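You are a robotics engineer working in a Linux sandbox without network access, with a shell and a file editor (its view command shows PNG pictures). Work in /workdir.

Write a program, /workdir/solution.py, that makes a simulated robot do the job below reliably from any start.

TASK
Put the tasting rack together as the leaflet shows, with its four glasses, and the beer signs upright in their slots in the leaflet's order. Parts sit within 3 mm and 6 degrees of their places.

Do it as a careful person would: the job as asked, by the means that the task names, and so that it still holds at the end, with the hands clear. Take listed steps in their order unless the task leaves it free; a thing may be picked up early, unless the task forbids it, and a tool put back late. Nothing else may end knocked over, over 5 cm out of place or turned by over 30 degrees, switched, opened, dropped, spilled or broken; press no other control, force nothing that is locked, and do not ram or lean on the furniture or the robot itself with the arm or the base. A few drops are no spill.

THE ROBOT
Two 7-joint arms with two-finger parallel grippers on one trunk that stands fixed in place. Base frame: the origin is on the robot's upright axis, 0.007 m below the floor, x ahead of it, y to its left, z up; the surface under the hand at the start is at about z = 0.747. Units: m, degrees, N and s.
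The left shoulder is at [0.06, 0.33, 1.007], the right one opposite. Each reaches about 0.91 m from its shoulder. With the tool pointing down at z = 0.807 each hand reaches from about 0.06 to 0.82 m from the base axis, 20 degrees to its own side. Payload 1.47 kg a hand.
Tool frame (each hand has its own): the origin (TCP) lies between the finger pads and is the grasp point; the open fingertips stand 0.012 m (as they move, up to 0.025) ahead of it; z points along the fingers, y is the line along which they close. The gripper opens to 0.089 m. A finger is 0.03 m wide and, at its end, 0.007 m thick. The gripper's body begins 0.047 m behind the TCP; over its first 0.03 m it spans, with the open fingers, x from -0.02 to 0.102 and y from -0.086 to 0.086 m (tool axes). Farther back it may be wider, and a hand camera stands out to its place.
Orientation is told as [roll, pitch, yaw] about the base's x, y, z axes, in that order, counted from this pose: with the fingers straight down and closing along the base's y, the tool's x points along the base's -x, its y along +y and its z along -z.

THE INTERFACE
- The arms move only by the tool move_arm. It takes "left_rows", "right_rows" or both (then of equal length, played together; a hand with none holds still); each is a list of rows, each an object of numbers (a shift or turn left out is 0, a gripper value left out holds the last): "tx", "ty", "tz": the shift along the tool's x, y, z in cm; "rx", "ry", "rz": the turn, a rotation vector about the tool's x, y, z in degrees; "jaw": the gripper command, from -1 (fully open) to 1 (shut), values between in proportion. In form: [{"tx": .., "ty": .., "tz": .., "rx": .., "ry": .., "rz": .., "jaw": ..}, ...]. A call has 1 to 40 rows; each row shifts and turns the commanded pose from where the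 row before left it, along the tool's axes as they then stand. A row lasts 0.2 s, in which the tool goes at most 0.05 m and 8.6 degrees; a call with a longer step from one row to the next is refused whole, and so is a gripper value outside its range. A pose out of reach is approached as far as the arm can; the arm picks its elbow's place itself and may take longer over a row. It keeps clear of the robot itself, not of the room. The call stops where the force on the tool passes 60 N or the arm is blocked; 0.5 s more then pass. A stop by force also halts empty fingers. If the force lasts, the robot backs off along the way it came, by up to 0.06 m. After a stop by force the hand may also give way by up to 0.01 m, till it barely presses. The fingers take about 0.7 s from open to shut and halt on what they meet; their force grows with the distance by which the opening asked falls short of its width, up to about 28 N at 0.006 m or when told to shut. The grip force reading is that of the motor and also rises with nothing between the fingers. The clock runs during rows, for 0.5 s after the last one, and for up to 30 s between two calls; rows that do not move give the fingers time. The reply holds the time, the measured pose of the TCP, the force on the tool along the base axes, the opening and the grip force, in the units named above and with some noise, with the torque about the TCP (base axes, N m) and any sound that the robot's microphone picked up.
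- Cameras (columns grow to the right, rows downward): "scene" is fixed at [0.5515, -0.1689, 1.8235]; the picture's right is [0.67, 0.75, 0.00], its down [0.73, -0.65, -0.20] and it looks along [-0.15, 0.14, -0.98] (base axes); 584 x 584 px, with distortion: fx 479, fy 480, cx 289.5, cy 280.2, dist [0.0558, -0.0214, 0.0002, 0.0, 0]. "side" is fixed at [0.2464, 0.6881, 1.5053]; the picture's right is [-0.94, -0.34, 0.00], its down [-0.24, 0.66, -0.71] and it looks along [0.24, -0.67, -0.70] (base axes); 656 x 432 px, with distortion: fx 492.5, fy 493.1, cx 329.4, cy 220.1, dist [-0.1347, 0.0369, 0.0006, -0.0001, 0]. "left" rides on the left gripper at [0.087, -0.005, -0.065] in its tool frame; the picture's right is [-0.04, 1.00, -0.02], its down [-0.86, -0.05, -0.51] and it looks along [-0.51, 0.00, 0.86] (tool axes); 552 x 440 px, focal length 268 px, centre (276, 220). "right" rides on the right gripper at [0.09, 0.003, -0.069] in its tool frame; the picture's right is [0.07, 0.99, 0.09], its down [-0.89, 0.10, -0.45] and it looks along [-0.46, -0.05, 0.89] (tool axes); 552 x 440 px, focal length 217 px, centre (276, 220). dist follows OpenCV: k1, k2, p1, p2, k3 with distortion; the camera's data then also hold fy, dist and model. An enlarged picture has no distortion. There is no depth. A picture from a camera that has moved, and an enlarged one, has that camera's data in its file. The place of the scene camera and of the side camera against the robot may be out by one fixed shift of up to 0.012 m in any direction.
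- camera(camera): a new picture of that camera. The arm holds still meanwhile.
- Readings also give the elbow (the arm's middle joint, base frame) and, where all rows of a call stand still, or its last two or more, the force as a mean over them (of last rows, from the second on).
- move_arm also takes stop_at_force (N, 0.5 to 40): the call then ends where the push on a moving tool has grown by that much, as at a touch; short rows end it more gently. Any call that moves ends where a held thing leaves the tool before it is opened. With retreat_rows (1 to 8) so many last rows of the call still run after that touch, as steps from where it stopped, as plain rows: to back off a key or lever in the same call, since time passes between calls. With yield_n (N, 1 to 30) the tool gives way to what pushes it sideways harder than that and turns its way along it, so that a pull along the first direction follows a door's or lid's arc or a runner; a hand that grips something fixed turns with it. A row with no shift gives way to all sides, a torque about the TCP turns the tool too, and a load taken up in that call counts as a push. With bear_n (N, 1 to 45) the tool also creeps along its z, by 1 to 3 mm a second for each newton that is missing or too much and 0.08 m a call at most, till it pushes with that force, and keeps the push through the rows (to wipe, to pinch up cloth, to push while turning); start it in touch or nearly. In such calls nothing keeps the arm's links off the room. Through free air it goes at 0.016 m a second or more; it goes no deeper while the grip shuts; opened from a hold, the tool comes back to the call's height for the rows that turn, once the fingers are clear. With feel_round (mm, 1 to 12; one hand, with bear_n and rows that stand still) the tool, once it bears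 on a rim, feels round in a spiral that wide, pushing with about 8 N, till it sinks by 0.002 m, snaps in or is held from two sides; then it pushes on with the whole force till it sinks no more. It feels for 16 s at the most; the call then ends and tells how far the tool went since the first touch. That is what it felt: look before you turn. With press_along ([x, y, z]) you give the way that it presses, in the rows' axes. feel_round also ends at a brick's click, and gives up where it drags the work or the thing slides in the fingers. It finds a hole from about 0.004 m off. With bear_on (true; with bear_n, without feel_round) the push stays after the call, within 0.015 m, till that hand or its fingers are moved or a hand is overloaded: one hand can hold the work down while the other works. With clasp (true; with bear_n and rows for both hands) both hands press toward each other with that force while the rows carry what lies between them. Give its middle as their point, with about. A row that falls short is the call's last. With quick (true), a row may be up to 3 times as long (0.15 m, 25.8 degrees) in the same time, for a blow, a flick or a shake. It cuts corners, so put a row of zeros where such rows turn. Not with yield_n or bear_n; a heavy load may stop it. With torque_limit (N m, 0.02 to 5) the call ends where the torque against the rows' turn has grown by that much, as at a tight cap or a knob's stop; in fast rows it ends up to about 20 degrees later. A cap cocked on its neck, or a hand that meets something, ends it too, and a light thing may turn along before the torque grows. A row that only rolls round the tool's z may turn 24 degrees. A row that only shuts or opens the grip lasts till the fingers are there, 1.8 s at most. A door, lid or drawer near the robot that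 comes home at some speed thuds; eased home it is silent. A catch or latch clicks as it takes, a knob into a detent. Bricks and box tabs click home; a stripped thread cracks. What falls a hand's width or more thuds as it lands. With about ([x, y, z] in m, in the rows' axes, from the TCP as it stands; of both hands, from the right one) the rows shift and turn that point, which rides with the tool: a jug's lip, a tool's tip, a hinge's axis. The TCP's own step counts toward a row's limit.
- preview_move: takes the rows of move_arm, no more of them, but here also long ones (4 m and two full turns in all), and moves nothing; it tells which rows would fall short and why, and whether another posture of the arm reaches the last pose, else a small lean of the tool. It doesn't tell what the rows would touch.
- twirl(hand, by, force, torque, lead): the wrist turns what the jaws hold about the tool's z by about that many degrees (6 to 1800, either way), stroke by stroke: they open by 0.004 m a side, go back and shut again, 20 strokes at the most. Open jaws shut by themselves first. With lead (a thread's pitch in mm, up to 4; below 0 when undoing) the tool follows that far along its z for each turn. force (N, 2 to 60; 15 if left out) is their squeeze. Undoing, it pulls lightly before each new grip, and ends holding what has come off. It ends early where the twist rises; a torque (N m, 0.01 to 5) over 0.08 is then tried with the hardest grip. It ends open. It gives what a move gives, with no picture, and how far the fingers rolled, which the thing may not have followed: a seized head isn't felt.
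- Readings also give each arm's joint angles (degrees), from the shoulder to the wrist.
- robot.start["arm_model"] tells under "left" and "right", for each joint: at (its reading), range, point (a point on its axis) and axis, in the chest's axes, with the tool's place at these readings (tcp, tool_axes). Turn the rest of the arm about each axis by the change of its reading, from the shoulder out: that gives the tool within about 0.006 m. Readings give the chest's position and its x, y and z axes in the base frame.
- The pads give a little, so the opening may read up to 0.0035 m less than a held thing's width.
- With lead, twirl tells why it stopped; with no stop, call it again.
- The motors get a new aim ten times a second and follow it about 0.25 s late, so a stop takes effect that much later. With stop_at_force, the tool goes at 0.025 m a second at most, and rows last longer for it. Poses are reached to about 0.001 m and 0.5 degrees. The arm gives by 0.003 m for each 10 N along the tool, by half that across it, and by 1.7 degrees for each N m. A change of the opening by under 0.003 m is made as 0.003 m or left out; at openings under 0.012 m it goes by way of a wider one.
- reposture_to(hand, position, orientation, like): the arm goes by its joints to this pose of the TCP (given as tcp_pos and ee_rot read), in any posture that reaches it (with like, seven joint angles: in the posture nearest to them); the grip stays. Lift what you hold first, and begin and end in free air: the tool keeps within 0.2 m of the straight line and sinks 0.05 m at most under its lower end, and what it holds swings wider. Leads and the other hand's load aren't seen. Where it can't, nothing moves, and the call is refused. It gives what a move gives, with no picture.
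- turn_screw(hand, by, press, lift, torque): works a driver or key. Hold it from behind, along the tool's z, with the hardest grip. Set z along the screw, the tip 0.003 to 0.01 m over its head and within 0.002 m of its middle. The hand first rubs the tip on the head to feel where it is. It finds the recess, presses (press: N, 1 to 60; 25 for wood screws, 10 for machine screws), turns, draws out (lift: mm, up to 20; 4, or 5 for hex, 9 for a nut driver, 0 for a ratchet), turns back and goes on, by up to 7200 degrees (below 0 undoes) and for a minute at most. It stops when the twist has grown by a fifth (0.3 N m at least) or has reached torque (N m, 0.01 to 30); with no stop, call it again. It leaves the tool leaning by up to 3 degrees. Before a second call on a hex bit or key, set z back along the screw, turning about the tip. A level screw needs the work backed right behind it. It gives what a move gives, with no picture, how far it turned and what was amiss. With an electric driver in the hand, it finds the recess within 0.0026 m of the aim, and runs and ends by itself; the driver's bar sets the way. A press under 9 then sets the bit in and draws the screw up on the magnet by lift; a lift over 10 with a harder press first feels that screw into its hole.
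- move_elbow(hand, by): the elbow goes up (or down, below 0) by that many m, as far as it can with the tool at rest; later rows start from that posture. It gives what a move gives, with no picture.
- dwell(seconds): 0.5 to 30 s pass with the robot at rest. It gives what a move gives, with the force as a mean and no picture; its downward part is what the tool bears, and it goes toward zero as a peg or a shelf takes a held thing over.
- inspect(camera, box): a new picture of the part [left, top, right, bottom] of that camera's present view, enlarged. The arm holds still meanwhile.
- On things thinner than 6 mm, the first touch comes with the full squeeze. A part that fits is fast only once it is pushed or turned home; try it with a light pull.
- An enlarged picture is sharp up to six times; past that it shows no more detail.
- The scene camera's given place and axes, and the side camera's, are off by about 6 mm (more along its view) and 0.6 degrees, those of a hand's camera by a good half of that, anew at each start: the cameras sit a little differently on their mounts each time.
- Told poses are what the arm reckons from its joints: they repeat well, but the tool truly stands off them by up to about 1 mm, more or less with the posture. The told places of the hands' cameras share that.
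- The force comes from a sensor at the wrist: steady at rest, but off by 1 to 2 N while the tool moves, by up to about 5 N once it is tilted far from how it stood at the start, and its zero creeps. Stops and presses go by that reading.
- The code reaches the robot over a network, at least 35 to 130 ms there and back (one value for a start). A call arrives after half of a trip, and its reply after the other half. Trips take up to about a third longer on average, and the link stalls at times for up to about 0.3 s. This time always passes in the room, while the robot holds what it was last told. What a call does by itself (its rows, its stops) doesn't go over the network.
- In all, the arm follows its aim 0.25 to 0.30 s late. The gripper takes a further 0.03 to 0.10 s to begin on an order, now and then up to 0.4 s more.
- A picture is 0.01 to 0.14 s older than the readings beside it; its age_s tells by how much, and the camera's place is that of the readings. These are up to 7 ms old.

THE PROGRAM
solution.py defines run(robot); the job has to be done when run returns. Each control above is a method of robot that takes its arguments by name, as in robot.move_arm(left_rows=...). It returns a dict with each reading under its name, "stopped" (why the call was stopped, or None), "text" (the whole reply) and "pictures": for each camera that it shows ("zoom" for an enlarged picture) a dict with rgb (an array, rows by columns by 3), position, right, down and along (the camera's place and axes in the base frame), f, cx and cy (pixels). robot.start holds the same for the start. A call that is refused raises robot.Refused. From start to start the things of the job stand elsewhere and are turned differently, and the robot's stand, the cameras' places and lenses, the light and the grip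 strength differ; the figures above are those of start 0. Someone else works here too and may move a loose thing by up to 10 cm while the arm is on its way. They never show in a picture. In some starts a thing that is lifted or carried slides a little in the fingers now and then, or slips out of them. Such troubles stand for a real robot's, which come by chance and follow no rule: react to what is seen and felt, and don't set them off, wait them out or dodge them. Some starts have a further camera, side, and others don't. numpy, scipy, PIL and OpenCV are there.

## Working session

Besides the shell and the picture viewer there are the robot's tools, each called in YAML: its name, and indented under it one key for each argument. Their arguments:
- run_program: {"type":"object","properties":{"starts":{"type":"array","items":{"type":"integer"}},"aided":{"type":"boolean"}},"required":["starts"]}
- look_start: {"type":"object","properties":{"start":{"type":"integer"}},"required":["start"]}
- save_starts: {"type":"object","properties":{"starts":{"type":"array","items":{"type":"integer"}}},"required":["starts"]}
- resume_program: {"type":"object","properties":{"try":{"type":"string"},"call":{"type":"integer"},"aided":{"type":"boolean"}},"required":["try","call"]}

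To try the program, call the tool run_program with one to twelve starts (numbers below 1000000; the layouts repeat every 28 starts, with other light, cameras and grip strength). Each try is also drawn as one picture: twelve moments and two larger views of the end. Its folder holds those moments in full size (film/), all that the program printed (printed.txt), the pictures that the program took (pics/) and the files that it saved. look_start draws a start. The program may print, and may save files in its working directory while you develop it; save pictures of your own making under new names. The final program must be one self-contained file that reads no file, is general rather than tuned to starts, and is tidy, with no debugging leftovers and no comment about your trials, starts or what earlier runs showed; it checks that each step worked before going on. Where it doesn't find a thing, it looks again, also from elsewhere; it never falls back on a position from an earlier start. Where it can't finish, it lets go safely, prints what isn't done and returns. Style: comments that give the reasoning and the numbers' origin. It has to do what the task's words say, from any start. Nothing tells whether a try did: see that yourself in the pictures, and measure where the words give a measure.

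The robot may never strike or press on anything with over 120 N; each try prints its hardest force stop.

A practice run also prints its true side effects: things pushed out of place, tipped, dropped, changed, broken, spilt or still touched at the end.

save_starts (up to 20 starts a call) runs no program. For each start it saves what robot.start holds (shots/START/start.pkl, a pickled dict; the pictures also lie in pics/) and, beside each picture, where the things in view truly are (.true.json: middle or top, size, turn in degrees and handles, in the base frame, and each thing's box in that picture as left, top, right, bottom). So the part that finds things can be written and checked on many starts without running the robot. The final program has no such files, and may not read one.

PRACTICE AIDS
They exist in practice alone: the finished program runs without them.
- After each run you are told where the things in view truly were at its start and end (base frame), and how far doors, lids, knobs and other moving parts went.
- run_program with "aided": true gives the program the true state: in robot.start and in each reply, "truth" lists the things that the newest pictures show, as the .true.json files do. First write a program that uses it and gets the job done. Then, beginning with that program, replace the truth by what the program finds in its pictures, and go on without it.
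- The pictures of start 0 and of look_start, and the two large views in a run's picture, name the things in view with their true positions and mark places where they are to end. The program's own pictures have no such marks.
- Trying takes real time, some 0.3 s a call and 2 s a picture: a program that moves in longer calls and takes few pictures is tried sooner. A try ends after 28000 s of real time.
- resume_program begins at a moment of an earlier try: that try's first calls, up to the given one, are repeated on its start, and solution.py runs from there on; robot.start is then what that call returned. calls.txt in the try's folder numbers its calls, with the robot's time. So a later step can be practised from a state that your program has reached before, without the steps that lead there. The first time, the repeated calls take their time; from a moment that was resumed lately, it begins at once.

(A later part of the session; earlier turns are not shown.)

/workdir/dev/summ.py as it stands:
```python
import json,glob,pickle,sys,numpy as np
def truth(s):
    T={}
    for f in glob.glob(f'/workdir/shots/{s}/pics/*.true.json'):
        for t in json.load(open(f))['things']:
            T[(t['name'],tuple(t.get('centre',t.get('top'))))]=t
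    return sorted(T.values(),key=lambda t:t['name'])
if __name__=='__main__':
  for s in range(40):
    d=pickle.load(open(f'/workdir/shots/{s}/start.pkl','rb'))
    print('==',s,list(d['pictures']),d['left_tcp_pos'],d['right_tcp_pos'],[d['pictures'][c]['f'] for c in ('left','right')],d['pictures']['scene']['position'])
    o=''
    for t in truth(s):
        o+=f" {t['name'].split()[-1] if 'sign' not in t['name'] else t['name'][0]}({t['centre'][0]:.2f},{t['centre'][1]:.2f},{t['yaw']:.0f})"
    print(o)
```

View /workdir/dev/m.png

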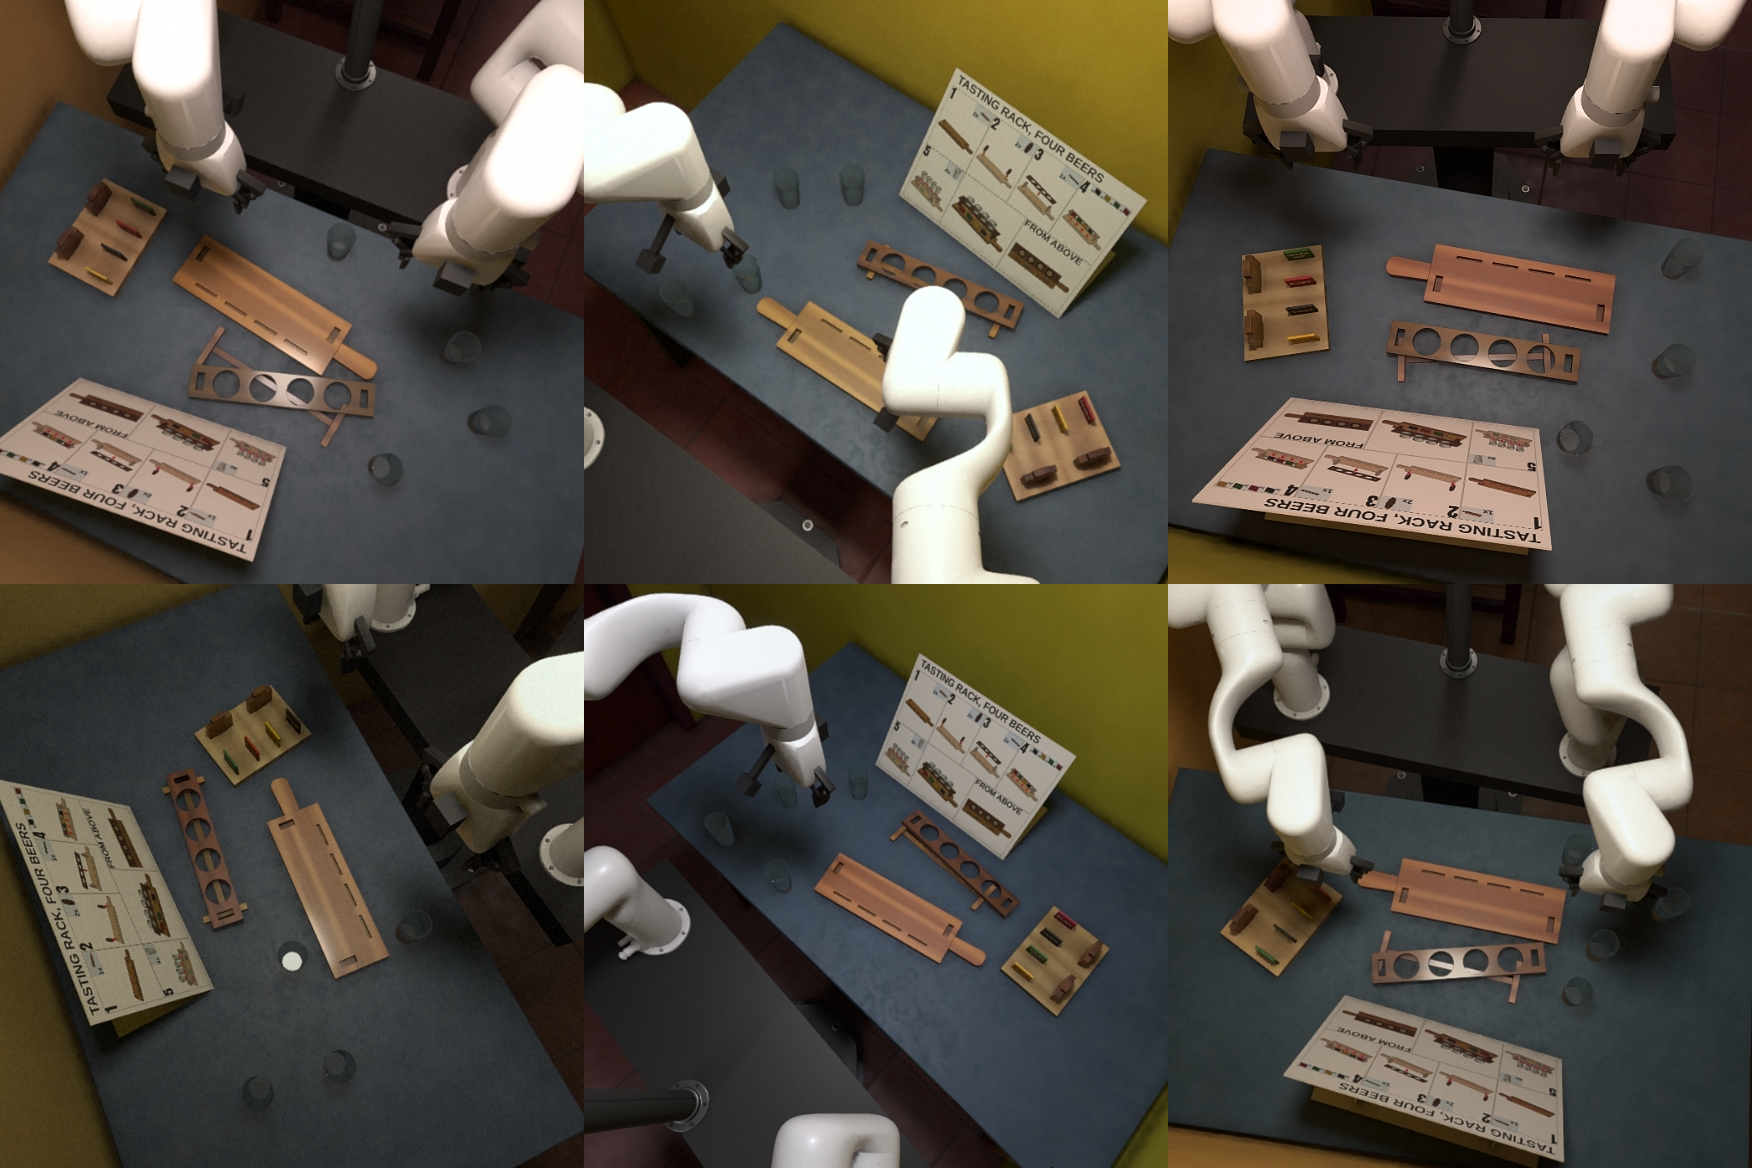

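```bash
cd /workdir && cat > dev/base.py <<'E'
import numpy as np, cv2, pickle
from scipy.spatial.transform import Rotation as Rot
R0=np.diag([-1.,1.,-1.])
def rpy(r,p,y): return Rot.from_euler('xyz',[r,p,y],degrees=True).as_matrix()@R0
class Bot:
    def __init__(s,robot):
        s.r=robot; s.last=robot.start; s.n=0
    def pose(s,h):
        return np.array(s.last[h+'_tcp_pos']), rpy(*s.last[h+'_ee_rot'])
    def rows(s,h,way,jaw=None,step=0.045,turn=8.0):
        p,R=s.pose(h); rows=[]
        for (q,Q) in way:
            q=np.array(q,float); Q=R if Q is None else Q
            rv=Rot.from_matrix(R.T@Q).as_rotvec()
            n=max(1,int(np.ceil(max(np.linalg.norm(q-p)/step,np.degrees(np.linalg.norm(rv))/turn))))
            d=(q-p)/n; dR=Rot.from_rotvec(rv/n).as_matrix()
            for i in range(n):
                t=R.T@d*100; r=np.degrees(rv/n)
                row=dict(tx=t[0],ty=t[1],tz=t[2],rx=r[0],ry=r[1],rz=r[2])
                if jaw is not None: row['jaw']=jaw
                rows.append({k:float(v) for k,v in row.items()}); R=R@dR
            p=q
        return rows
    def go(s,h,q,Q=None,jaw=None,step=0.045,**kw):
        rows=s.rows(h,[(q,Q)],jaw,step)
        for i in range(0,len(rows),40):
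            s.last=s.r.move_arm(**{h+'_rows':rows[i:i+40]},**kw)
        print('go',h,np.round(q,4),'->',s.last[h+'_tcp_pos'],s.last[h+'_ee_rot'],s.last[h+'_ft_force'],s.last[h+'_width'],s.last['stopped'],s.last['time'])
        return s.last
    def zoom(s,cam,pic,P,mag):
        d=np.array(P)-pic['position']; z=d@pic['along']
        u=pic['cx']+pic['f']*(d@pic['right'])/z; v=pic['cy']+pic['f']*(d@pic['down'])/z
        H,W=pic['rgb'].shape[:2]; w,h=W/mag/2,H/mag/2
        u=np.clip(u,w,W-w); v=np.clip(v,h,H-h)
        r=s.r.inspect(camera=cam,box=[int(u-w),int(v-h),int(u+w),int(v+h)])
        z=r['pictures']['zoom']
        print('zoom',cam,[int(u-w),int(v-h),int(u+w),int(v+h)],{k:(v.shape if k=='rgb' else v) for k,v in z.items()})
        return z
E
cat dev/base.py > solution.py; cat >> solution.py <<'E'
def run(robot):
    b=Bot(robot)
    print([ (t['name'],t['centre']) for t in robot.start['truth']] if isinstance(robot.start['truth'],list) else robot.start['truth'])
    r=b.go('left',[0.35,0.35,1.08])
    print(r['text']); print(r.keys(), r['pictures'].keys())
    r=b.go('right',[0.62,-0.1,1.05],rpy(0,-25,0))
    r=robot.camera(camera='right'); print(r['text']); print(r.get('truth'))
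    pic=r['pictures']['right']
    z=b.zoom('right',pic,[0.85,-0.1,0.9],2)
    sp=robot.camera(camera='side')['pictures']['side']
    r=robot.inspect(camera='side',box=[90,10,310,245]); print(r['text'])
    r=b.go('right',[0.3,-0.55,1.1],rpy(0,0,0))
    r=robot.inspect(camera='scene',box=[270,350,584,584])
    r=robot.inspect(camera='scene',box=[290,490,410,584])
    r=robot.inspect(camera='scene',box=[115,360,245,490])
    r=robot.inspect(camera='side',box=[340,80,450,165])
    r=b.go('right',[0.43,-0.39,0.90],rpy(0,0,0))
    pic=robot.camera(camera='right')['pictures']['right']
    b.zoom('right',pic,[0.407,-0.436,0.786],4)
    b.zoom('right',pic,[0.40,-0.352,0.777],4)
    r=b.go('right',[0.45,-0.33,0.88],rpy(0,0,-90))
    pic=robot.camera(camera='right')['pictures']['right']
    b.zoom('right',pic,[0.407,-0.436,0.786],4)
E
```

```text
(no output)
```

run_program:
  starts: [0]
  aided: true

```text
start 0: the program ran to its end; ended at 12 s after 18 calls; force stops 0; side effects: none; picture: runs/003_start0/film.png
truly, at the start (base frame, m): tasting paddle middle [0.46, -0.058, 0.756], turned -108.0 degrees; rack upright middle [0.407, -0.436, 0.786], turned 94.0 degrees; rack upright middle [0.509, -0.429, 0.786], turned 92.0 degrees; glass rail middle [0.635, -0.054, 0.764], turned -95.0 degrees; tasting glass middle [0.34, 0.001, 0.794], turned 124.0 degrees; tasting glass middle [0.396, 0.334, 0.794], turned 171.0 degrees; tasting glass middle [0.399, 0.172, 0.794], turned -103.0 degrees; tasting glass middle [0.667, 0.391, 0.794], turned 123.0 degrees; red beer sign middle [0.426, -0.352, 0.777], turned 94.0 degrees; green beer sign middle [0.373, -0.355, 0.777], turned 94.0 degrees; yellow beer sign middle [0.479, -0.348, 0.777], turned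 94.0 degrees; black beer sign middle [0.533, -0.345, 0.777], turned 94.0 degrees; slotted block middle [0.455, -0.386, 0.756], turned -86.0 degrees; wooden rest middle [0.613, -0.017, 0.752], turned -110.0 degrees
truly, at the end (base frame, m): tasting paddle middle [0.46, -0.058, 0.756], turned -108.0 degrees; rack upright middle [0.407, -0.436, 0.786], turned 94.0 degrees; rack upright middle [0.509, -0.429, 0.786], turned 92.0 degrees; glass rail middle [0.635, -0.054, 0.764], turned -95.0 degrees; tasting glass middle [0.34, 0.001, 0.794], turned 124.0 degrees; tasting glass middle [0.396, 0.334, 0.794], turned 171.0 degrees; tasting glass middle [0.399, 0.172, 0.794], turned -103.0 degrees; tasting glass middle [0.667, 0.391, 0.794], turned 123.0 degrees; red beer sign middle [0.426, -0.352, 0.777], turned 94.0 degrees; green beer sign middle [0.373, -0.355, 0.777], turned 94.0 degrees; yellow beer sign middle [0.479, -0.348, 0.777], turned 94.0 degrees; black beer sign middle [0.533, -0.345, 0.777], turned 94.0 degrees; slotted block middle [0.455, -0.386, 0.756], turned -86.0 degrees; wooden rest middle [0.613, -0.017, 0.752], turned -110.0 degrees; rack leaflet middle [0.821, -0.102, 0.89], turned -99.0 degrees
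ntre': [0.373, -0.355, 0.777], 'size': [0.047, 0.005, 0.043], 'yaw': 94.0, 'tilt': 0, 'foot_top_z': [0.756, 0.799]}, {'name': 'yellow beer sign', 'centre': [0.479, -0.348, 0.777], 'size': [0.047, 0.005, 0.043], 'yaw': 94.0, 'tilt': 0, 'foot_top_z': [0.756, 0.799]}, {'name': 'black beer sign', 'centre': [0.533, -0.345, 0.777], 'size': [0.047, 0.005, 0.043], 'yaw': 94.0, 'tilt': 0, 'foot_top_z': [0.756, 0.799]}, {'name': 'rack leaflet', 'centre': [0.821, -0.102, 0.89], 'size': [0.454, 0.208, 0.287], 'yaw': -99.0, 'tilt': 0, 'foot_top_z': [0.747, 1.033]}, {'name': 'wooden rest', 'centre': [0.613, -0.017, 0.752], 'size': [0.251, 0.074, 0.011], 'yaw': -110.0, 'tilt': 0, 'foot_top_z': [0.747, 0.758]}, {'name': 'slotted block', 'centre': [0.455, -0.386, 0.756], 'size': [0.148, 0.202, 0.019], 'yaw': -86.0, 'tilt': 0, 'foot_top_z': [0.747, 0.765]}]
zoom right [143, 152, 419, 372] {'position': array([ 0.5087, -0.0966,  1.0739]), 'right': array([-0.0229,  0.9934, -0.1119]), 'down': array([0.6153, 0.1022, 0.7817]), 'along': array([ 0.788 , -0.051 , -0.6136]), 'f': 433.9, 'cx': 266.0, 'cy': 136.0, 'age_s': 0.097, 'rgb': (440, 552, 3)}
1.76 times; it has an f, cx and cy of its own
go right [ 0.3  -0.55  1.1 ] -> [0.3529, -0.4738, 1.0896] [-0.4, -4.6, 0.8] [0.4, 0.0, -0.4] 0.0888 stopped in row 13 (right hand): the arm was blocked (forearm on something outside); the commanded pose is now the measured one 6.8
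go right [ 0.43 -0.39  0.9 ] -> [0.4294, -0.3919, 0.9007] [0.0, 0.2, -0.3] [0.3, 0.3, 0.0] 0.0888 None 8.8
zoom right [168, 136, 306, 246] {'position': array([ 0.3386, -0.3884,  0.97  ]), 'right': array([-0.0631,  0.9939, -0.0915]), 'down': array([0.8896, 0.0975, 0.4462]), 'along': array([ 0.4523, -0.0532, -0.8902]), 'f': 867.8, 'cx': 432.0, 'cy': 336.0, 'age_s': 0.08, 'rgb': (440, 552, 3)}
zoom right [261, 134, 399, 244] {'position': array([ 0.3386, -0.3883,  0.97  ]), 'right': array([-0.0631,  0.9939, -0.0915]), 'down': array([0.8894, 0.0975, 0.4466]), 'along': array([ 0.4527, -0.0532, -0.89  ]), 'f': 867.8, 'cx': 60.0, 'cy': 344.0, 'age_s': 0.083, 'rgb': (440, 552, 3)}
go right [ 0.45 -0.33  0.88] -> [0.4509, -0.3299, 0.881] [0.1, 0.2, -90.0] [-0.1, 0.1, -0.3] 0.0888 None 12.0
zoom right [166, 253, 304, 363] {'position': array([ 0.4539, -0.2392,  0.9501]), 'right': array([ 0.9935,  0.0672, -0.0919]), 'down': array([ 0.1015, -0.8892,  0.4462]), 'along': array([-0.0517, -0.4525, -0.8902]), 'f': 867.8, 'cx': 440.0, 'cy': -132.0, 'age_s': 0.109, 'rgb': (440, 552, 3)}
```

```bash
cd /workdir && ls runs/003_start0 runs/003_start0/*/ ; cat runs/003_start0/calls.txt | cut -c1-200; cut -c1-400 runs/003_start0/printed.txt | head -50
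```

```text
runs/003_start0:
calls.txt
film
film.png
pics
printed.txt
solution.py

runs/003_start0/film/:
00_0s.png
01_0s.png
02_7s.png
03_7s.png
04_7s.png
05_7s.png
06_12s.png
07_12s.png
08_12s.png
09_12s.png
10_12s.png
11_12s.png

runs/003_start0/pics/:
000_left.json
000_left.png
000_right.json
000_right.png
000_scene.json
000_scene.png
000_side.json
000_side.png
003_right.json
003_right.png
004_zoom.json
004_zoom.png
005_side.json
005_side.png
006_zoom.json
006_zoom.png
009_zoom.json
009_zoom.png
010_zoom.json
010_zoom.png
011_zoom.json
011_zoom.png
012_zoom.json
012_zoom.png
014_right.json
014_right.png
015_zoom.json
015_zoom.png
016_zoom.json
016_zoom.png
019_right.json
019_right.png
020_zoom.json
020_zoom.png
1 1.8 s move_arm
2 3.6 s move_arm
3 3.6 s camera
4 3.7 s inspect
5 3.8 s camera
6 3.8 s inspect
7 6.8 s move_arm
8 6.9 s inspect
9 7.0 s inspect
10 7.0 s inspect
11 7.1 s inspect
12 8.8 s move_arm
13 8.9 s camera
14 8.9 s inspect
15 9.0 s inspect
16 12.0 s move_arm
17 12.0 s camera
18 12.1 s inspect
[('tasting paddle', [0.46, -0.058, 0.756]), ('rack upright', [0.407, -0.436, 0.786]), ('rack upright', [0.509, -0.429, 0.786]), ('glass rail', [0.635, -0.054, 0.764]), ('tasting glass', [0.34, 0.001, 0.794]), ('tasting glass', [0.396, 0.334, 0.794]), ('tasting glass', [0.399, 0.172, 0.794]), ('tasting glass', [0.667, 0.391, 0.794]), ('red beer sign', [0.426, -0.352, 0.777]), ('green beer sign', [0
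go left [0.35 0.35 1.08] -> [0.3496, 0.3506, 1.0798] [-0.2, 0.0, 0.0] [-0.2, 0.0, 0.0] 0.0888 None 1.8
time: 1.8
left_tcp_pos: [0.3496, 0.3506, 1.0798]
left_ee_rot: [-0.2, 0.0, 0.0]
left_ft_force: [-0.2, 0.0, 0.0]
left_wrist_torque: [0.01, -0.02, 0.0]
left_width: 0.0888
left_grip_force: 0.1
left_joint angles: [34.9, -42.4, -25.7, 129.9, -16.8, 89.4, -164.5]
left_elbow: [-0.0602, 0.4421, 1.2551]
right_tcp_pos: [0.403, -0.2271, 1.0343]
right_ee_rot: [0.0, 0.0, 0.0]
right_ft_force: [0.2, -0.1, -0.2]
right_wrist_torque: [0.01, 0.03, 0.0]
right_width: 0.0888
right_grip_force: 0.1
right_joint angles: [64.3, -31.3, -37.9, 128.0, -19.0, 78.3, -145.3]
right_elbow: [0.039, -0.4491, 1.2789]
left joints allow a turn about the tool's z of: [80.0, -360.0]
chest position: [0.0002, 0.0, 1.0069]
chest axes: [[1.0, 0.0, 0.0], [0.0, 1.0, 0.0], [0.0, 0.0, 1.0]]
dict_keys(['stopped', 'text', 'time', 'left_tcp_pos', 'left_ee_rot', 'left_ft_force', 'left_wrist_torque', 'left_width', 'left_grip_force', 'left_joint angles', 'left_elbow', 'right_tcp_pos', 'right_ee_rot', 'right_ft_force', 'right_wrist_torque', 'right_width', 'right_grip_force', 'right_joint angles', 'right_elbow', "left joints allow a turn about the tool's z of", 'chest position', 'chest axes'
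go right [ 0.62 -0.1   1.05] -> [0.6201, -0.1006, 1.0507] [0.0, -25.0, -0.1] [0.0, -0.2, -0.1] 0.0888 None 3.6
taken
[{'name': 'tasting paddle', 'centre': [0.46, -0.058, 0.756], 'size': [0.422, 0.113, 0.019], 'yaw': -108.0, 'tilt': 0, 'foot_top_z': [0.747, 0.765]}, {'name': 'rack upright', 'centre': [0.407, -0.436, 0.786], 'size': [0.012, 0.06, 0.068], 'yaw': 94.0, 'tilt': 0, 'foot_top_z': [0.752, 0.82]}, {'name': 'rack upright', 'centre': [0.509, -0.429, 0.786], 'size': [0.012, 0.06, 0.068], 'yaw': 92.0, 'tilt'
zoom right [143, 152, 419, 372] {'position': array([ 0.5087, -0.0966,  1.0739]), 'right': array([-0.0229,  0.9934, -0.1119]), 'down': array([0.6153, 0.1022, 0.7817]), 'along': array([ 0.788 , -0.051 , -0.6136]), 'f': 433.9, 'cx': 266.0, 'cy': 136.0, 'age_s': 0.097, 'rgb': (440, 552, 3)}
1.76 times; it has an f, cx and cy of its own
go right [ 0.3  -0.55  1.1 ] -> [0.3529, -0.4738, 1.0896] [-0.4, -4.6, 0.8] [0.4, 0.0, -0.4] 0.0888 stopped in row 13 (right hand): the arm was blocked (forearm on something outside); the commanded pose is now the measured one 6.8
go right [ 0.43 -0.39  0.9 ] -> [0.4294, -0.3919, 0.9007] [0.0, 0.2, -0.3] [0.3, 0.3, 0.0] 0.0888 None 8.8
zoom right [168, 136, 306, 246] {'position': array([ 0.3386, -0.3884,  0.97  ]), 'right': array([-0.0631,  0.9939, -0.0915]), 'down': array([0.8896, 0.0975, 0.4462]), 'along': array([ 0.4523, -0.0532, -0.8902]), 'f': 867.8, 'cx': 432.0, 'cy': 336.0, 'age_s': 0.08, 'rgb': (440, 552, 3)}
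zoom right [261, 134, 399, 244] {'position': array([ 0.3386, -0.3883,  0.97  ]), 'right': array([-0.0631,  0.9939, -0.0915]), 'down': array([0.8894, 0.0975, 0.4466]), 'along': array([ 0.4527, -0.0532, -0.89  ]), 'f': 867.8, 'cx': 60.0, 'cy': 344.0, 'age_s': 0.083, 'rgb': (440, 552, 3)}
go right [ 0.45 -0.33  0.88] -> [0.4509, -0.3299, 0.881] [0.1, 0.2, -90.0] [-0.1, 0.1, -0.3] 0.0888 None 12.0
zoom right [166, 253, 304, 363] {'position': array([ 0.4539, -0.2392,  0.9501]), 'right': array([ 0.9935,  0.0672, -0.0919]), 'down': array([ 0.1015, -0.8892,  0.4462]), 'along': array([-0.0517, -0.4525, -0.8902]), 'f': 867.8, 'cx': 440.0, 'cy': -132.0, 'age_s': 0.109, 'rgb': (440, 552, 3)}
```

View /workdir/runs/003_start0/film.png

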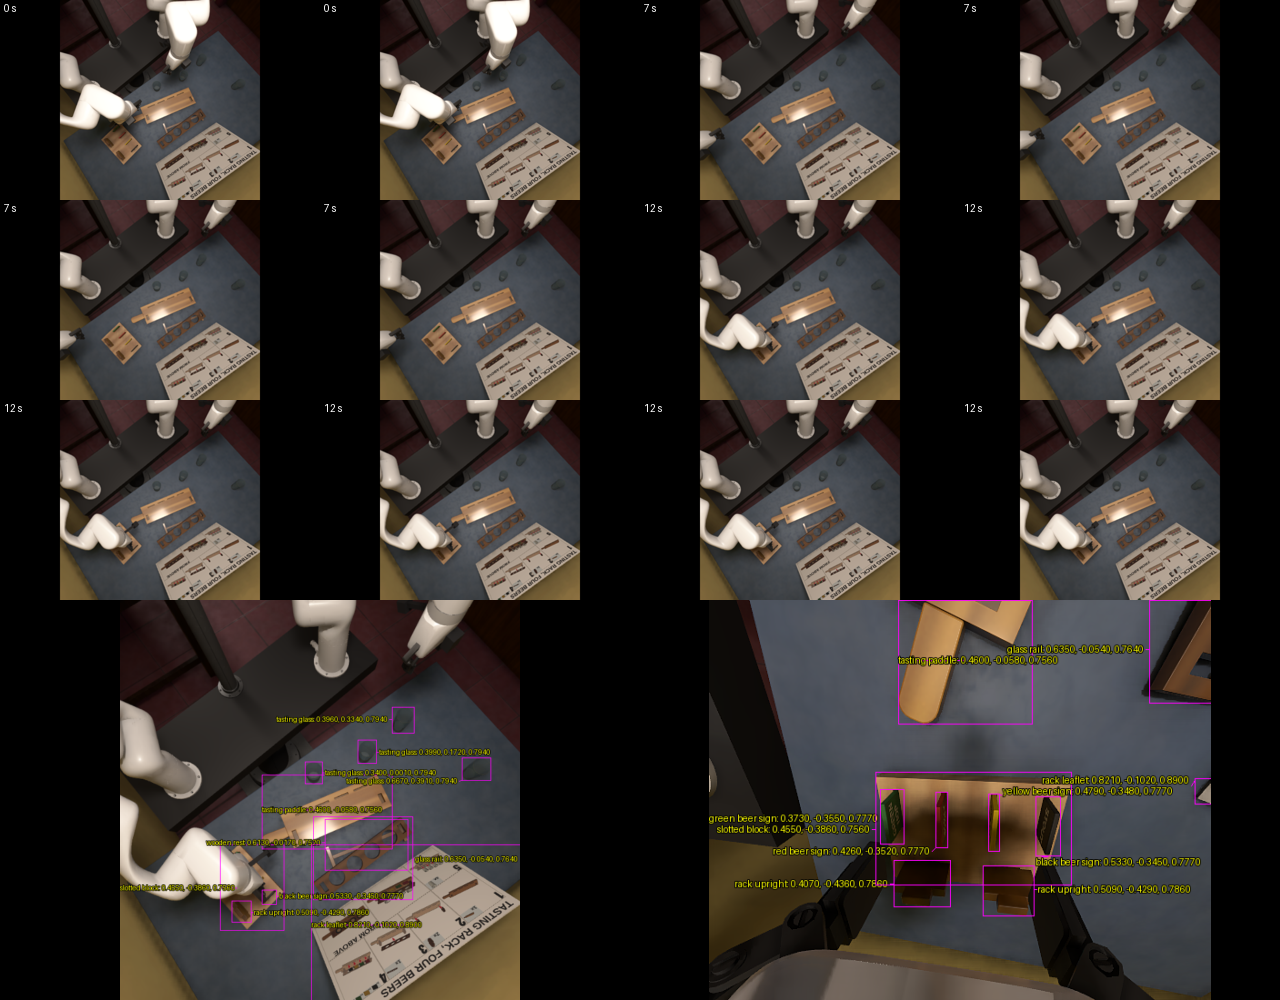

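```bash
cd /workdir && cat > dev/mont.py <<'E'
import sys
from PIL import Image, ImageDraw
def mont(files,cols=3,out='/workdir/dev/m.png',w=None,rot=0):
    ims=[Image.open(f).convert('RGB') if isinstance(f,str) else Image.fromarray(f) for f in files]
    if rot: ims=[i.rotate(rot,expand=True) for i in ims]
    if w: ims=[i.resize((w,int(i.height*w/i.width)),Image.LANCZOS) for i in ims]
    W=max(i.width for i in ims); H=max(i.height for i in ims)
    M=Image.new('RGB',(W*min(cols,len(ims)),H*((len(ims)+cols-1)//cols)))
    for k,i in enumerate(ims):
        M.paste(i,(W*(k%cols),H*(k//cols)))
        if isinstance(files[k],str): ImageDraw.Draw(M).text((W*(k%cols)+2,H*(k//cols)+2),'/'.join(files[k].replace('/pics','').split('/')[-2:]),fill=(255,255,0))
    M.save(out)
if __name__=='__main__':
    a=sys.argv[1:]; kw={}
    while a[0].startswith('-'):
        kw[a[0][1:]]=int(a[1]); a=a[2:]
    mont(a,**kw)
E
cd runs/003_start0/pics; python3 /workdir/dev/mont.py 004_zoom.png 006_zoom.png 009_zoom.png 010_zoom.png 011_zoom.png 012_zoom.png 015_zoom.png 016_zoom.png 020_zoom.png
```

```text
(no output)
```

View /workdir/dev/m.png

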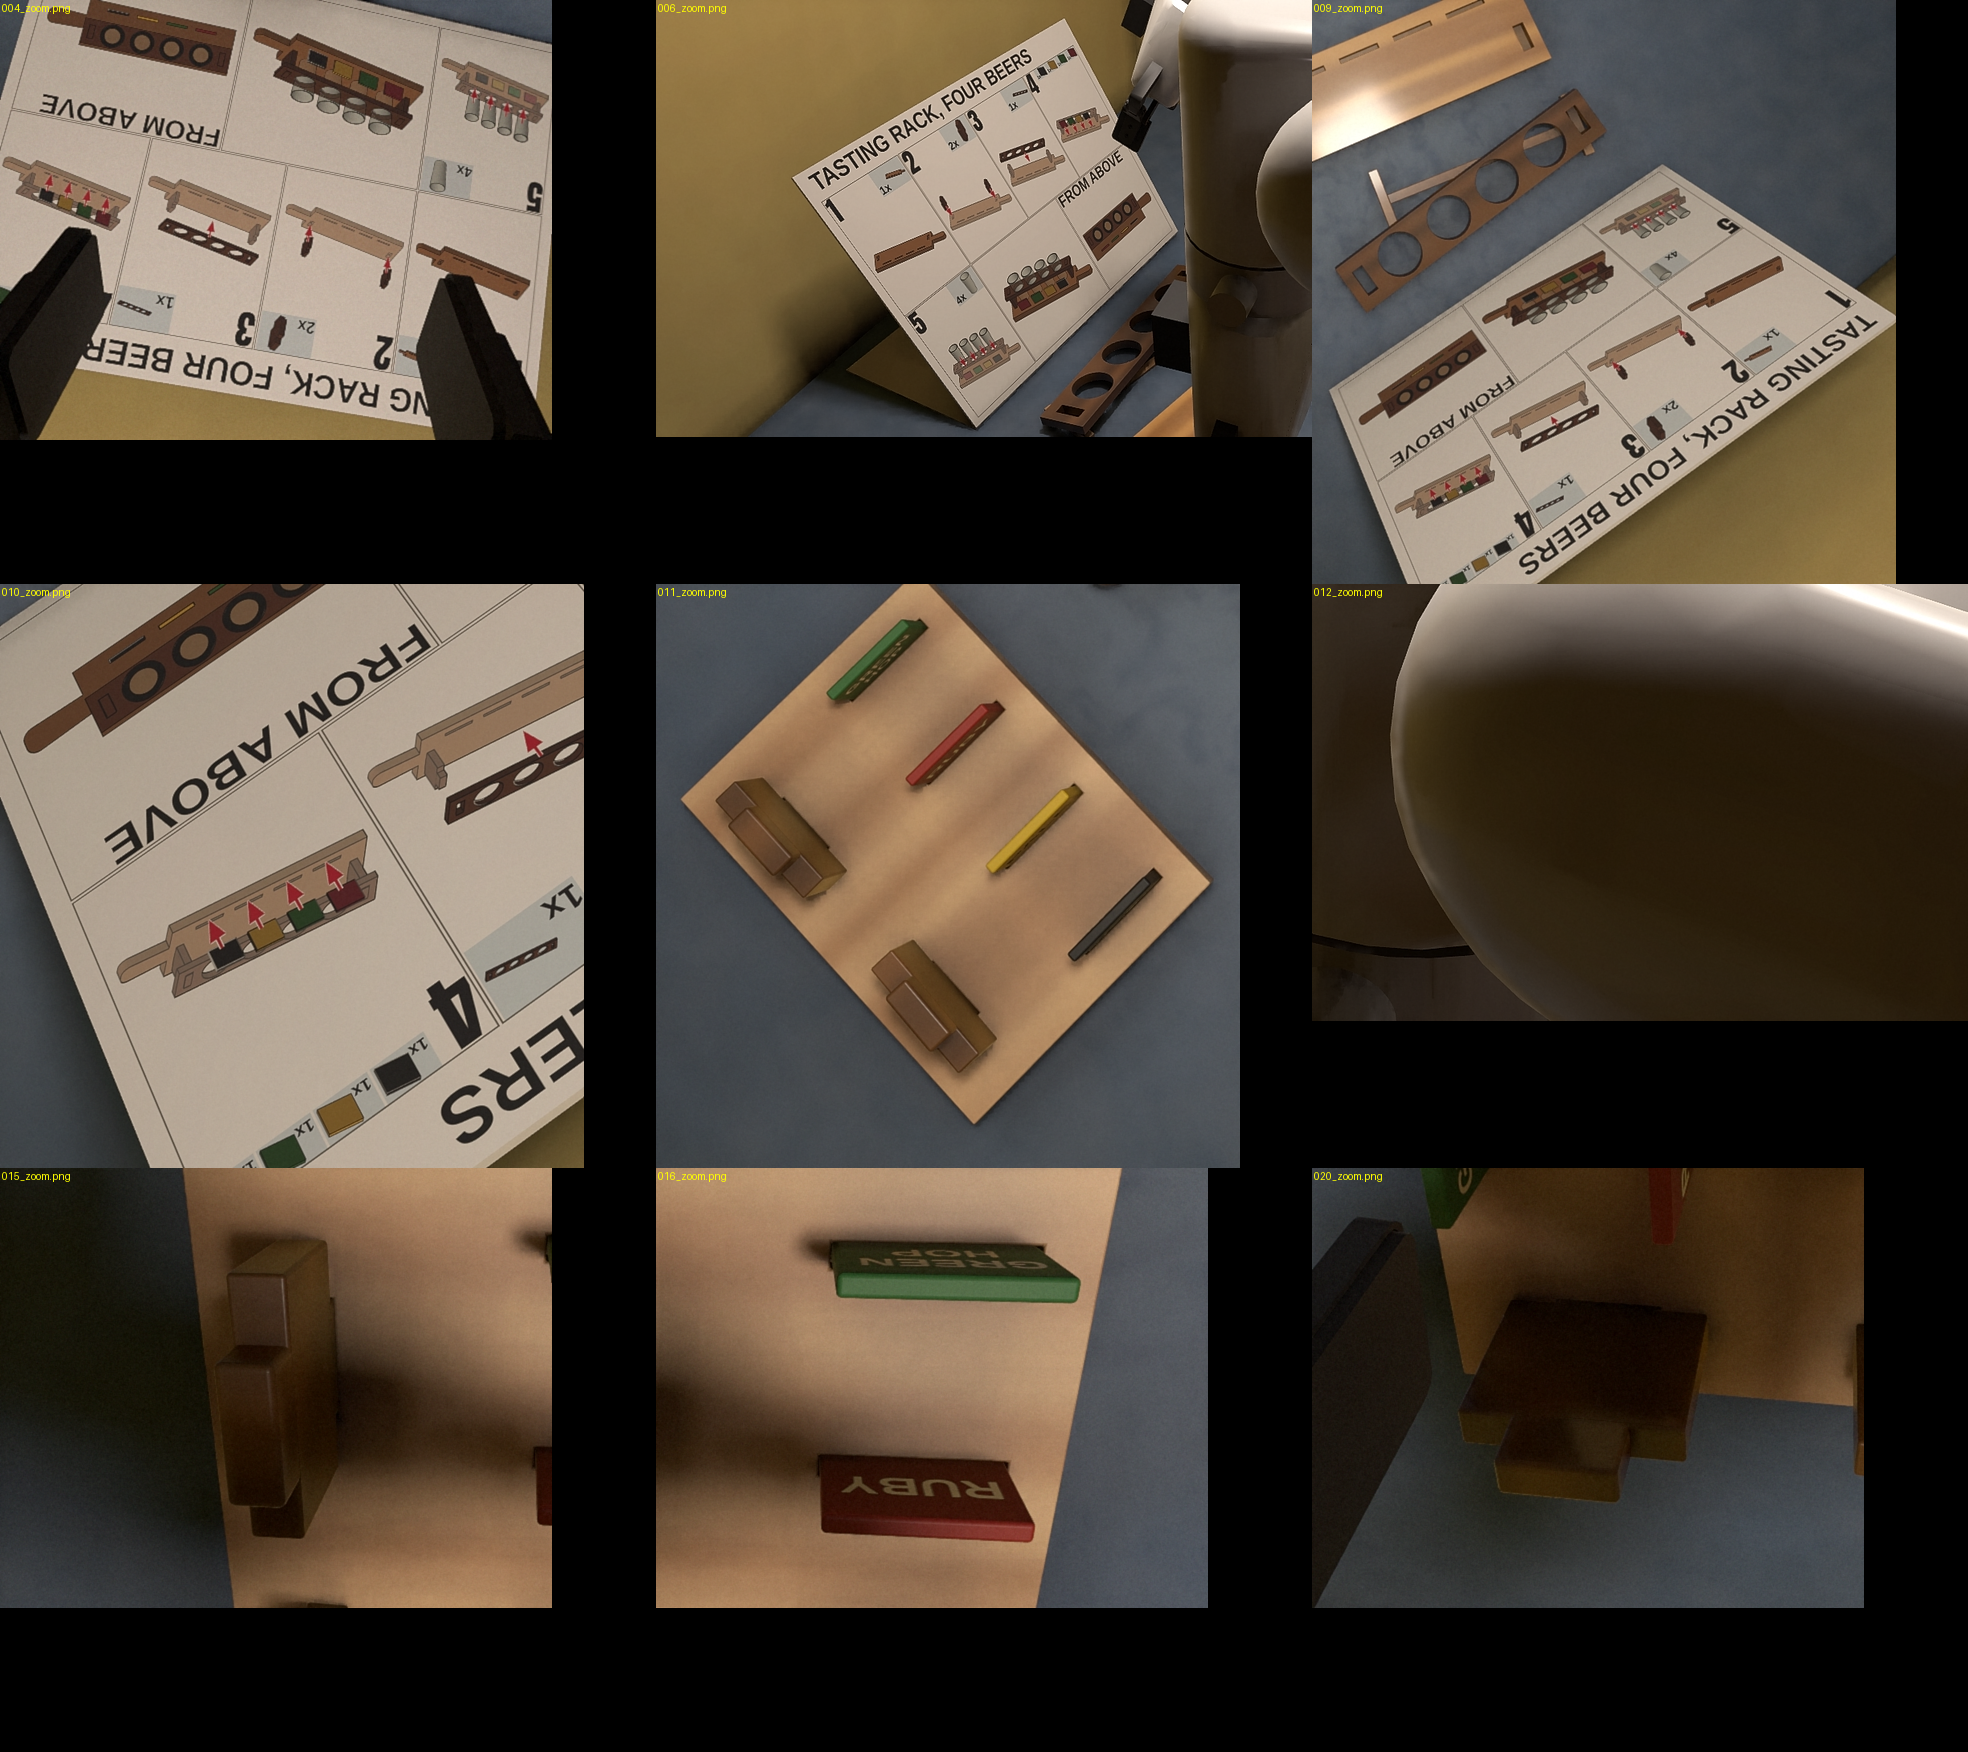

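```bash
cd /workdir && cat > dev/top.py <<'E'
import numpy as np, cv2, pickle, sys
sys.path.insert(0,'/workdir/dev')
from summ import truth
from mont import mont
def proj(p,X):
    d=X-p['position']; z=d@p['along']; x=d@p['right']/z; y=d@p['down']/z
    bad=(z<0.01)
    if 'dist' in p:
        k1,k2,p1,p2,k3=p['dist']; r2=x*x+y*y; bad|=r2>1.2; g=1+k1*r2+k2*r2*r2+k3*r2**3
        x,y=x*g+2*p1*x*y+p2*(r2+2*x*x), y*g+p1*(r2+2*y*y)+2*p2*x*y
    u=np.stack([p['cx']+p['f']*x,p['cy']+p.get('fy',p['f'])*y],-1); u[bad]=-1e4
    return u
def top(p,z,res=0.005,x0=0.0,x1=1.2,y0=-0.9,y1=0.9):
    xs=np.arange(x1,x0,-res); ys=np.arange(y1,y0,-res)
    X=np.stack(np.broadcast_arrays(xs[:,None],ys[None,:],z),-1)
    u=proj(p,X).astype(np.float32)
    return cv2.remap(p['rgb'],u[...,0],u[...,1],cv2.INTER_LINEAR)
if __name__=='__main__':
    ims=[]
    for s in range(28):
        d=pickle.load(open(f'/workdir/shots/{s}/start.pkl','rb'))
        z=[t for t in truth(s) if 'paddle' in t['name']][0]['foot_top_z'][0]
        im=top(d['pictures']['scene'],z)
        for c in ('side','right','left'):
            if c in d['pictures']:
                m=im.sum(2)==0; im[m]=top(d['pictures'][c],z)[m]
        im=(255*(im/255.)**0.7).astype(np.uint8)
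        for y in (-0.6,0,0.6): cv2.line(im,(int((0.9-y)/.005),0),(int((0.9-y)/.005),240),(0,255,255),1)
        cv2.putText(im,str(s),(5,20),0,0.7,(255,255,255),2)
        ims.append(im)
    mont(ims,cols=5)
E
python3 dev/top.py; python3 - <<'E'
import pickle
print([s for s in range(40) if 'side' not in pickle.load(open(f'/workdir/shots/{s}/start.pkl','rb'))['pictures']])
E
```

```text
[]
```

View /workdir/dev/m.png

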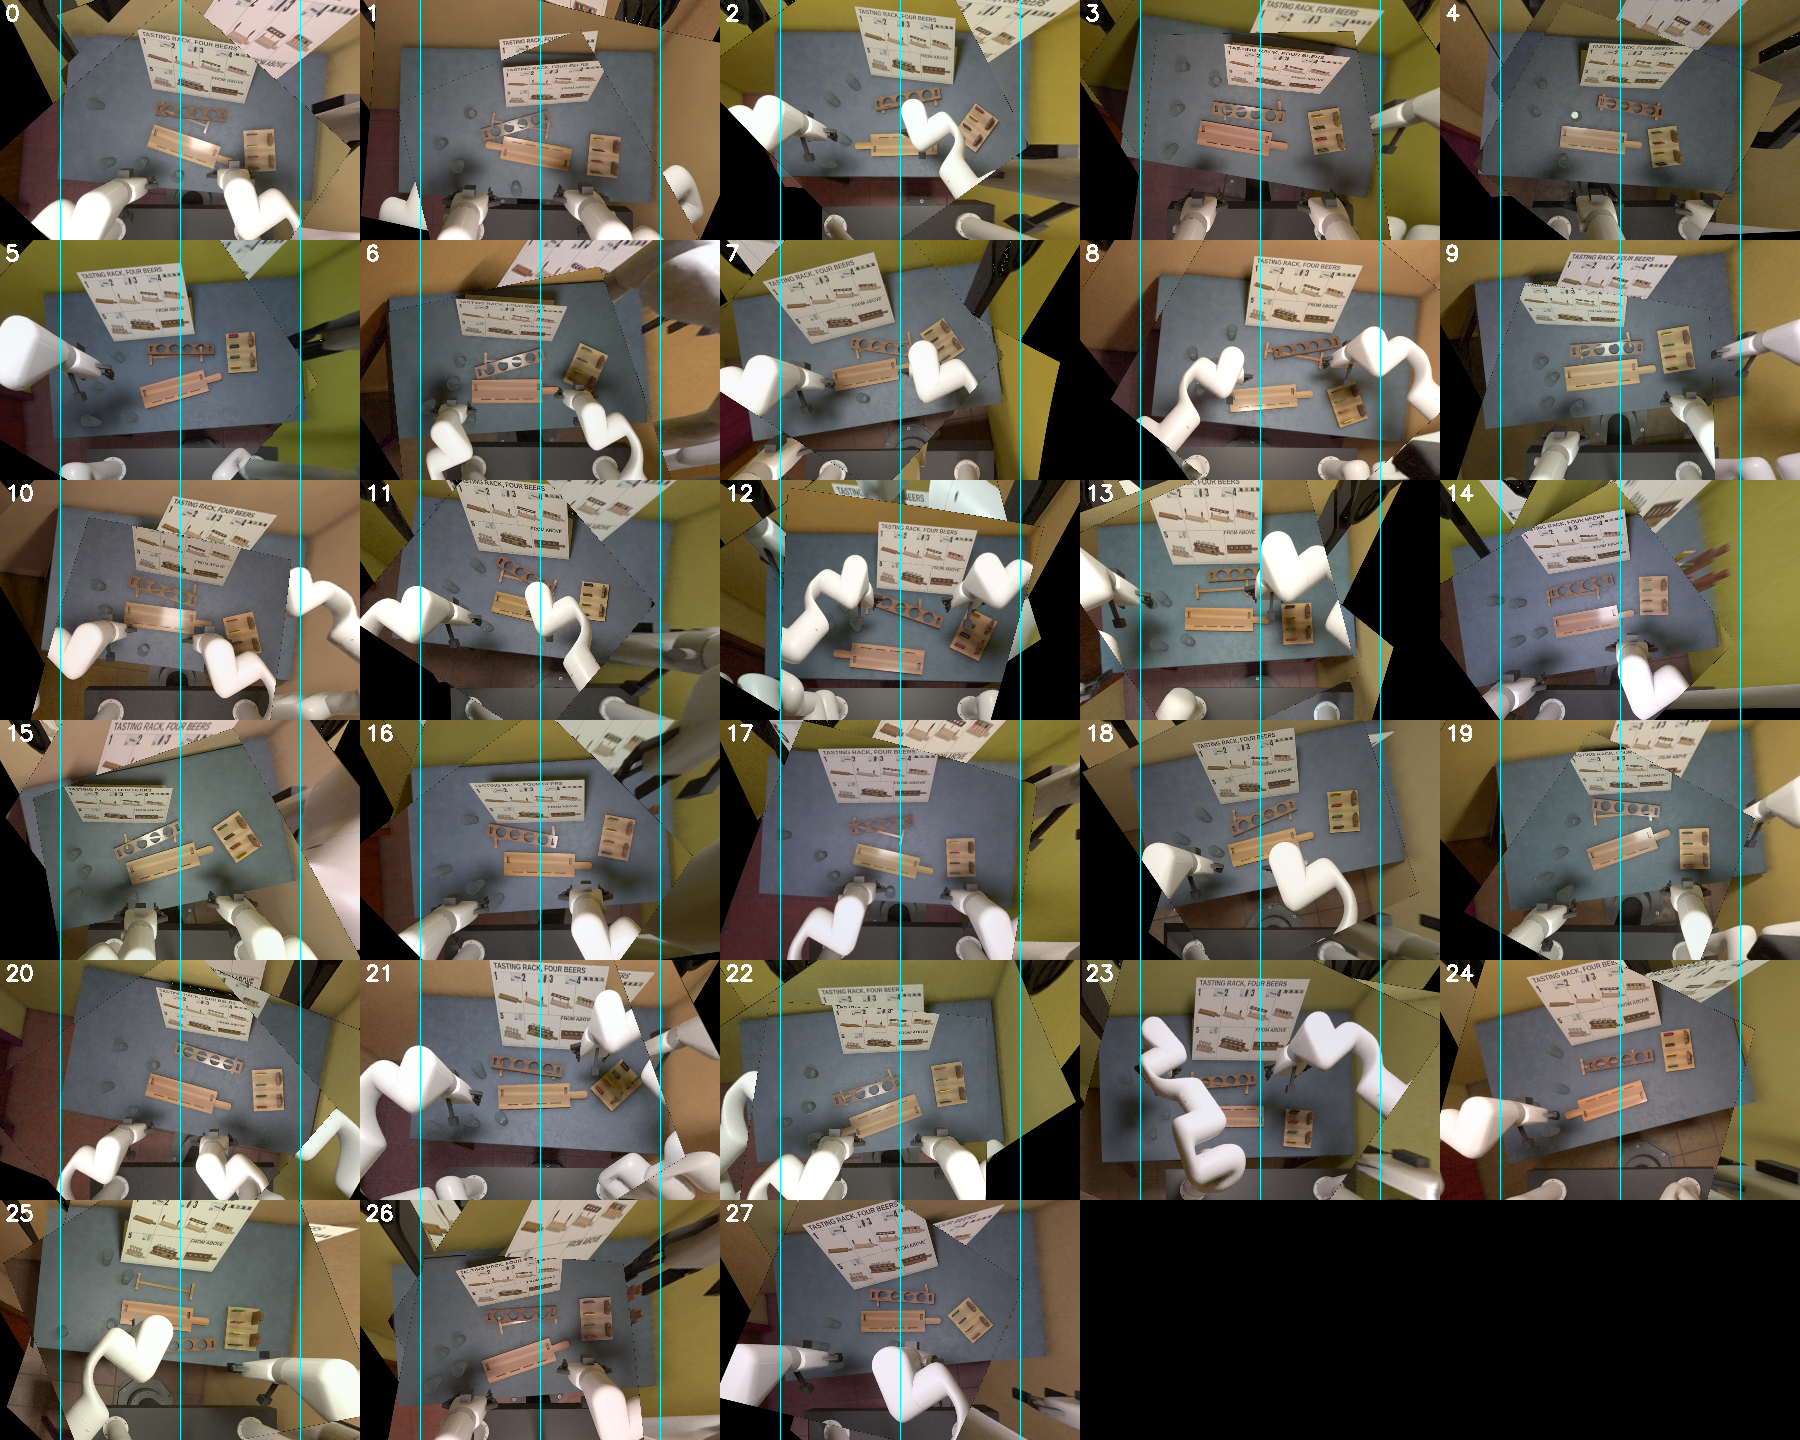

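```bash
cd /workdir
cat dev/base.py > solution.py; cat >> solution.py <<'E'
def run(robot):
    b=Bot(robot); L=[]
    def shot(h,tag,P=None,mags=()):
        r=robot.camera(camera=h); pic=r['pictures'][h]
        L.append((tag,h,pic,{k:v for k,v in b.last.items() if k!='pictures'}))
        for p,m in mags:
            L.append((tag,h,b.zoom(h,pic,p,m),{k:v for k,v in b.last.items() if k!='pictures'}))
        print(b.last[h+'_joint angles'],b.last[h+'_elbow'])
    b.go('left',[0.38,0.35,1.05])
    c=np.array([0.46,-0.058,0.765]); ax=np.array([np.cos(np.radians(-108)),np.sin(np.radians(-108)),0])
    rc=np.array([0.635,-0.054,0.77]); ry=np.array([0,1.,0])
    pm=[(c+ax*0.11,2.2),(c-ax*0.11,2.2)]
    rm=[(rc+ry*0.09,2.5),(rc-ry*0.09,2.5)]
    b.go('right',[0.48,-0.08,0.92],rpy(0,0,0)); shot('right','paddle',mags=pm)
    b.go('right',[0.48,-0.15,0.92],rpy(0,0,-70)); shot('right','paddle',mags=pm)
    b.go('right',[0.48,0.02,0.92],rpy(0,0,70)); shot('right','paddle',mags=pm)
    b.go('right',[0.44,-0.04,0.92],rpy(0,-25,0)); shot('right','paddle',mags=pm)
    b.go('right',[0.62,-0.05,0.92],rpy(0,15,0)); shot('right','paddle',mags=pm+rm)
    b.go('right',[0.60,-0.12,0.92],rpy(0,0,-60)); shot('right','paddle',mags=rm)
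    b.go('right',[0.60,0.0,0.92],rpy(0,0,60)); shot('right','paddle',mags=rm)
    bm=[([0.455,-0.386,0.77],1.6)]
    b.go('right',[0.47,-0.30,0.92],rpy(0,0,0)); shot('right','block',mags=bm)
    b.go('right',[0.50,-0.35,0.92],rpy(0,0,-90)); shot('right','block',mags=bm)
    b.go('right',[0.52,-0.35,0.92],rpy(0,0,50)); shot('right','block',mags=bm)
    b.go('right',[0.40,-0.30,0.92],rpy(0,0,-45)); shot('right','block',mags=bm)
    b.go('right',[0.62,-0.1,0.95],rpy(0,-25,0))
    for j in (-1,-0.5,0,0.5,0.8,1):
        b.last=robot.move_arm(right_rows=[{'jaw':j}])
        p,R=b.pose('right'); print(j,b.last['right_width'],b.last['right_grip_force'],b.last['time'])
        shot('right','finger',mags=[(p,2 if j<0.4 else 4)])
    b.go('right',[0.45,-0.25,0.95],rpy(0,0,0))
    g=[0.396,0.334,0.794]
    b.go('left',[0.42,0.334,0.92],rpy(0,0,0)); shot('left','glass',mags=[(g,2.5)])
    b.go('left',[0.42,0.30,0.92],rpy(0,0,80)); shot('left','glass',mags=[(g,2.5)])
    b.go('left',[0.40,0.45,0.88],rpy(0,0,-70)); shot('left','glass',mags=[(g,2.5)])
    b.go('left',[0.40,0.45,0.84],rpy(0,-30,-70)); shot('left','glass',mags=[(g,2.5)])
    pickle.dump(L,open('log.pkl','wb'))
E
sed -i "s/^        print('zoom'.*$//" solution.py dev/base.py
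```

```text
(no output)
```

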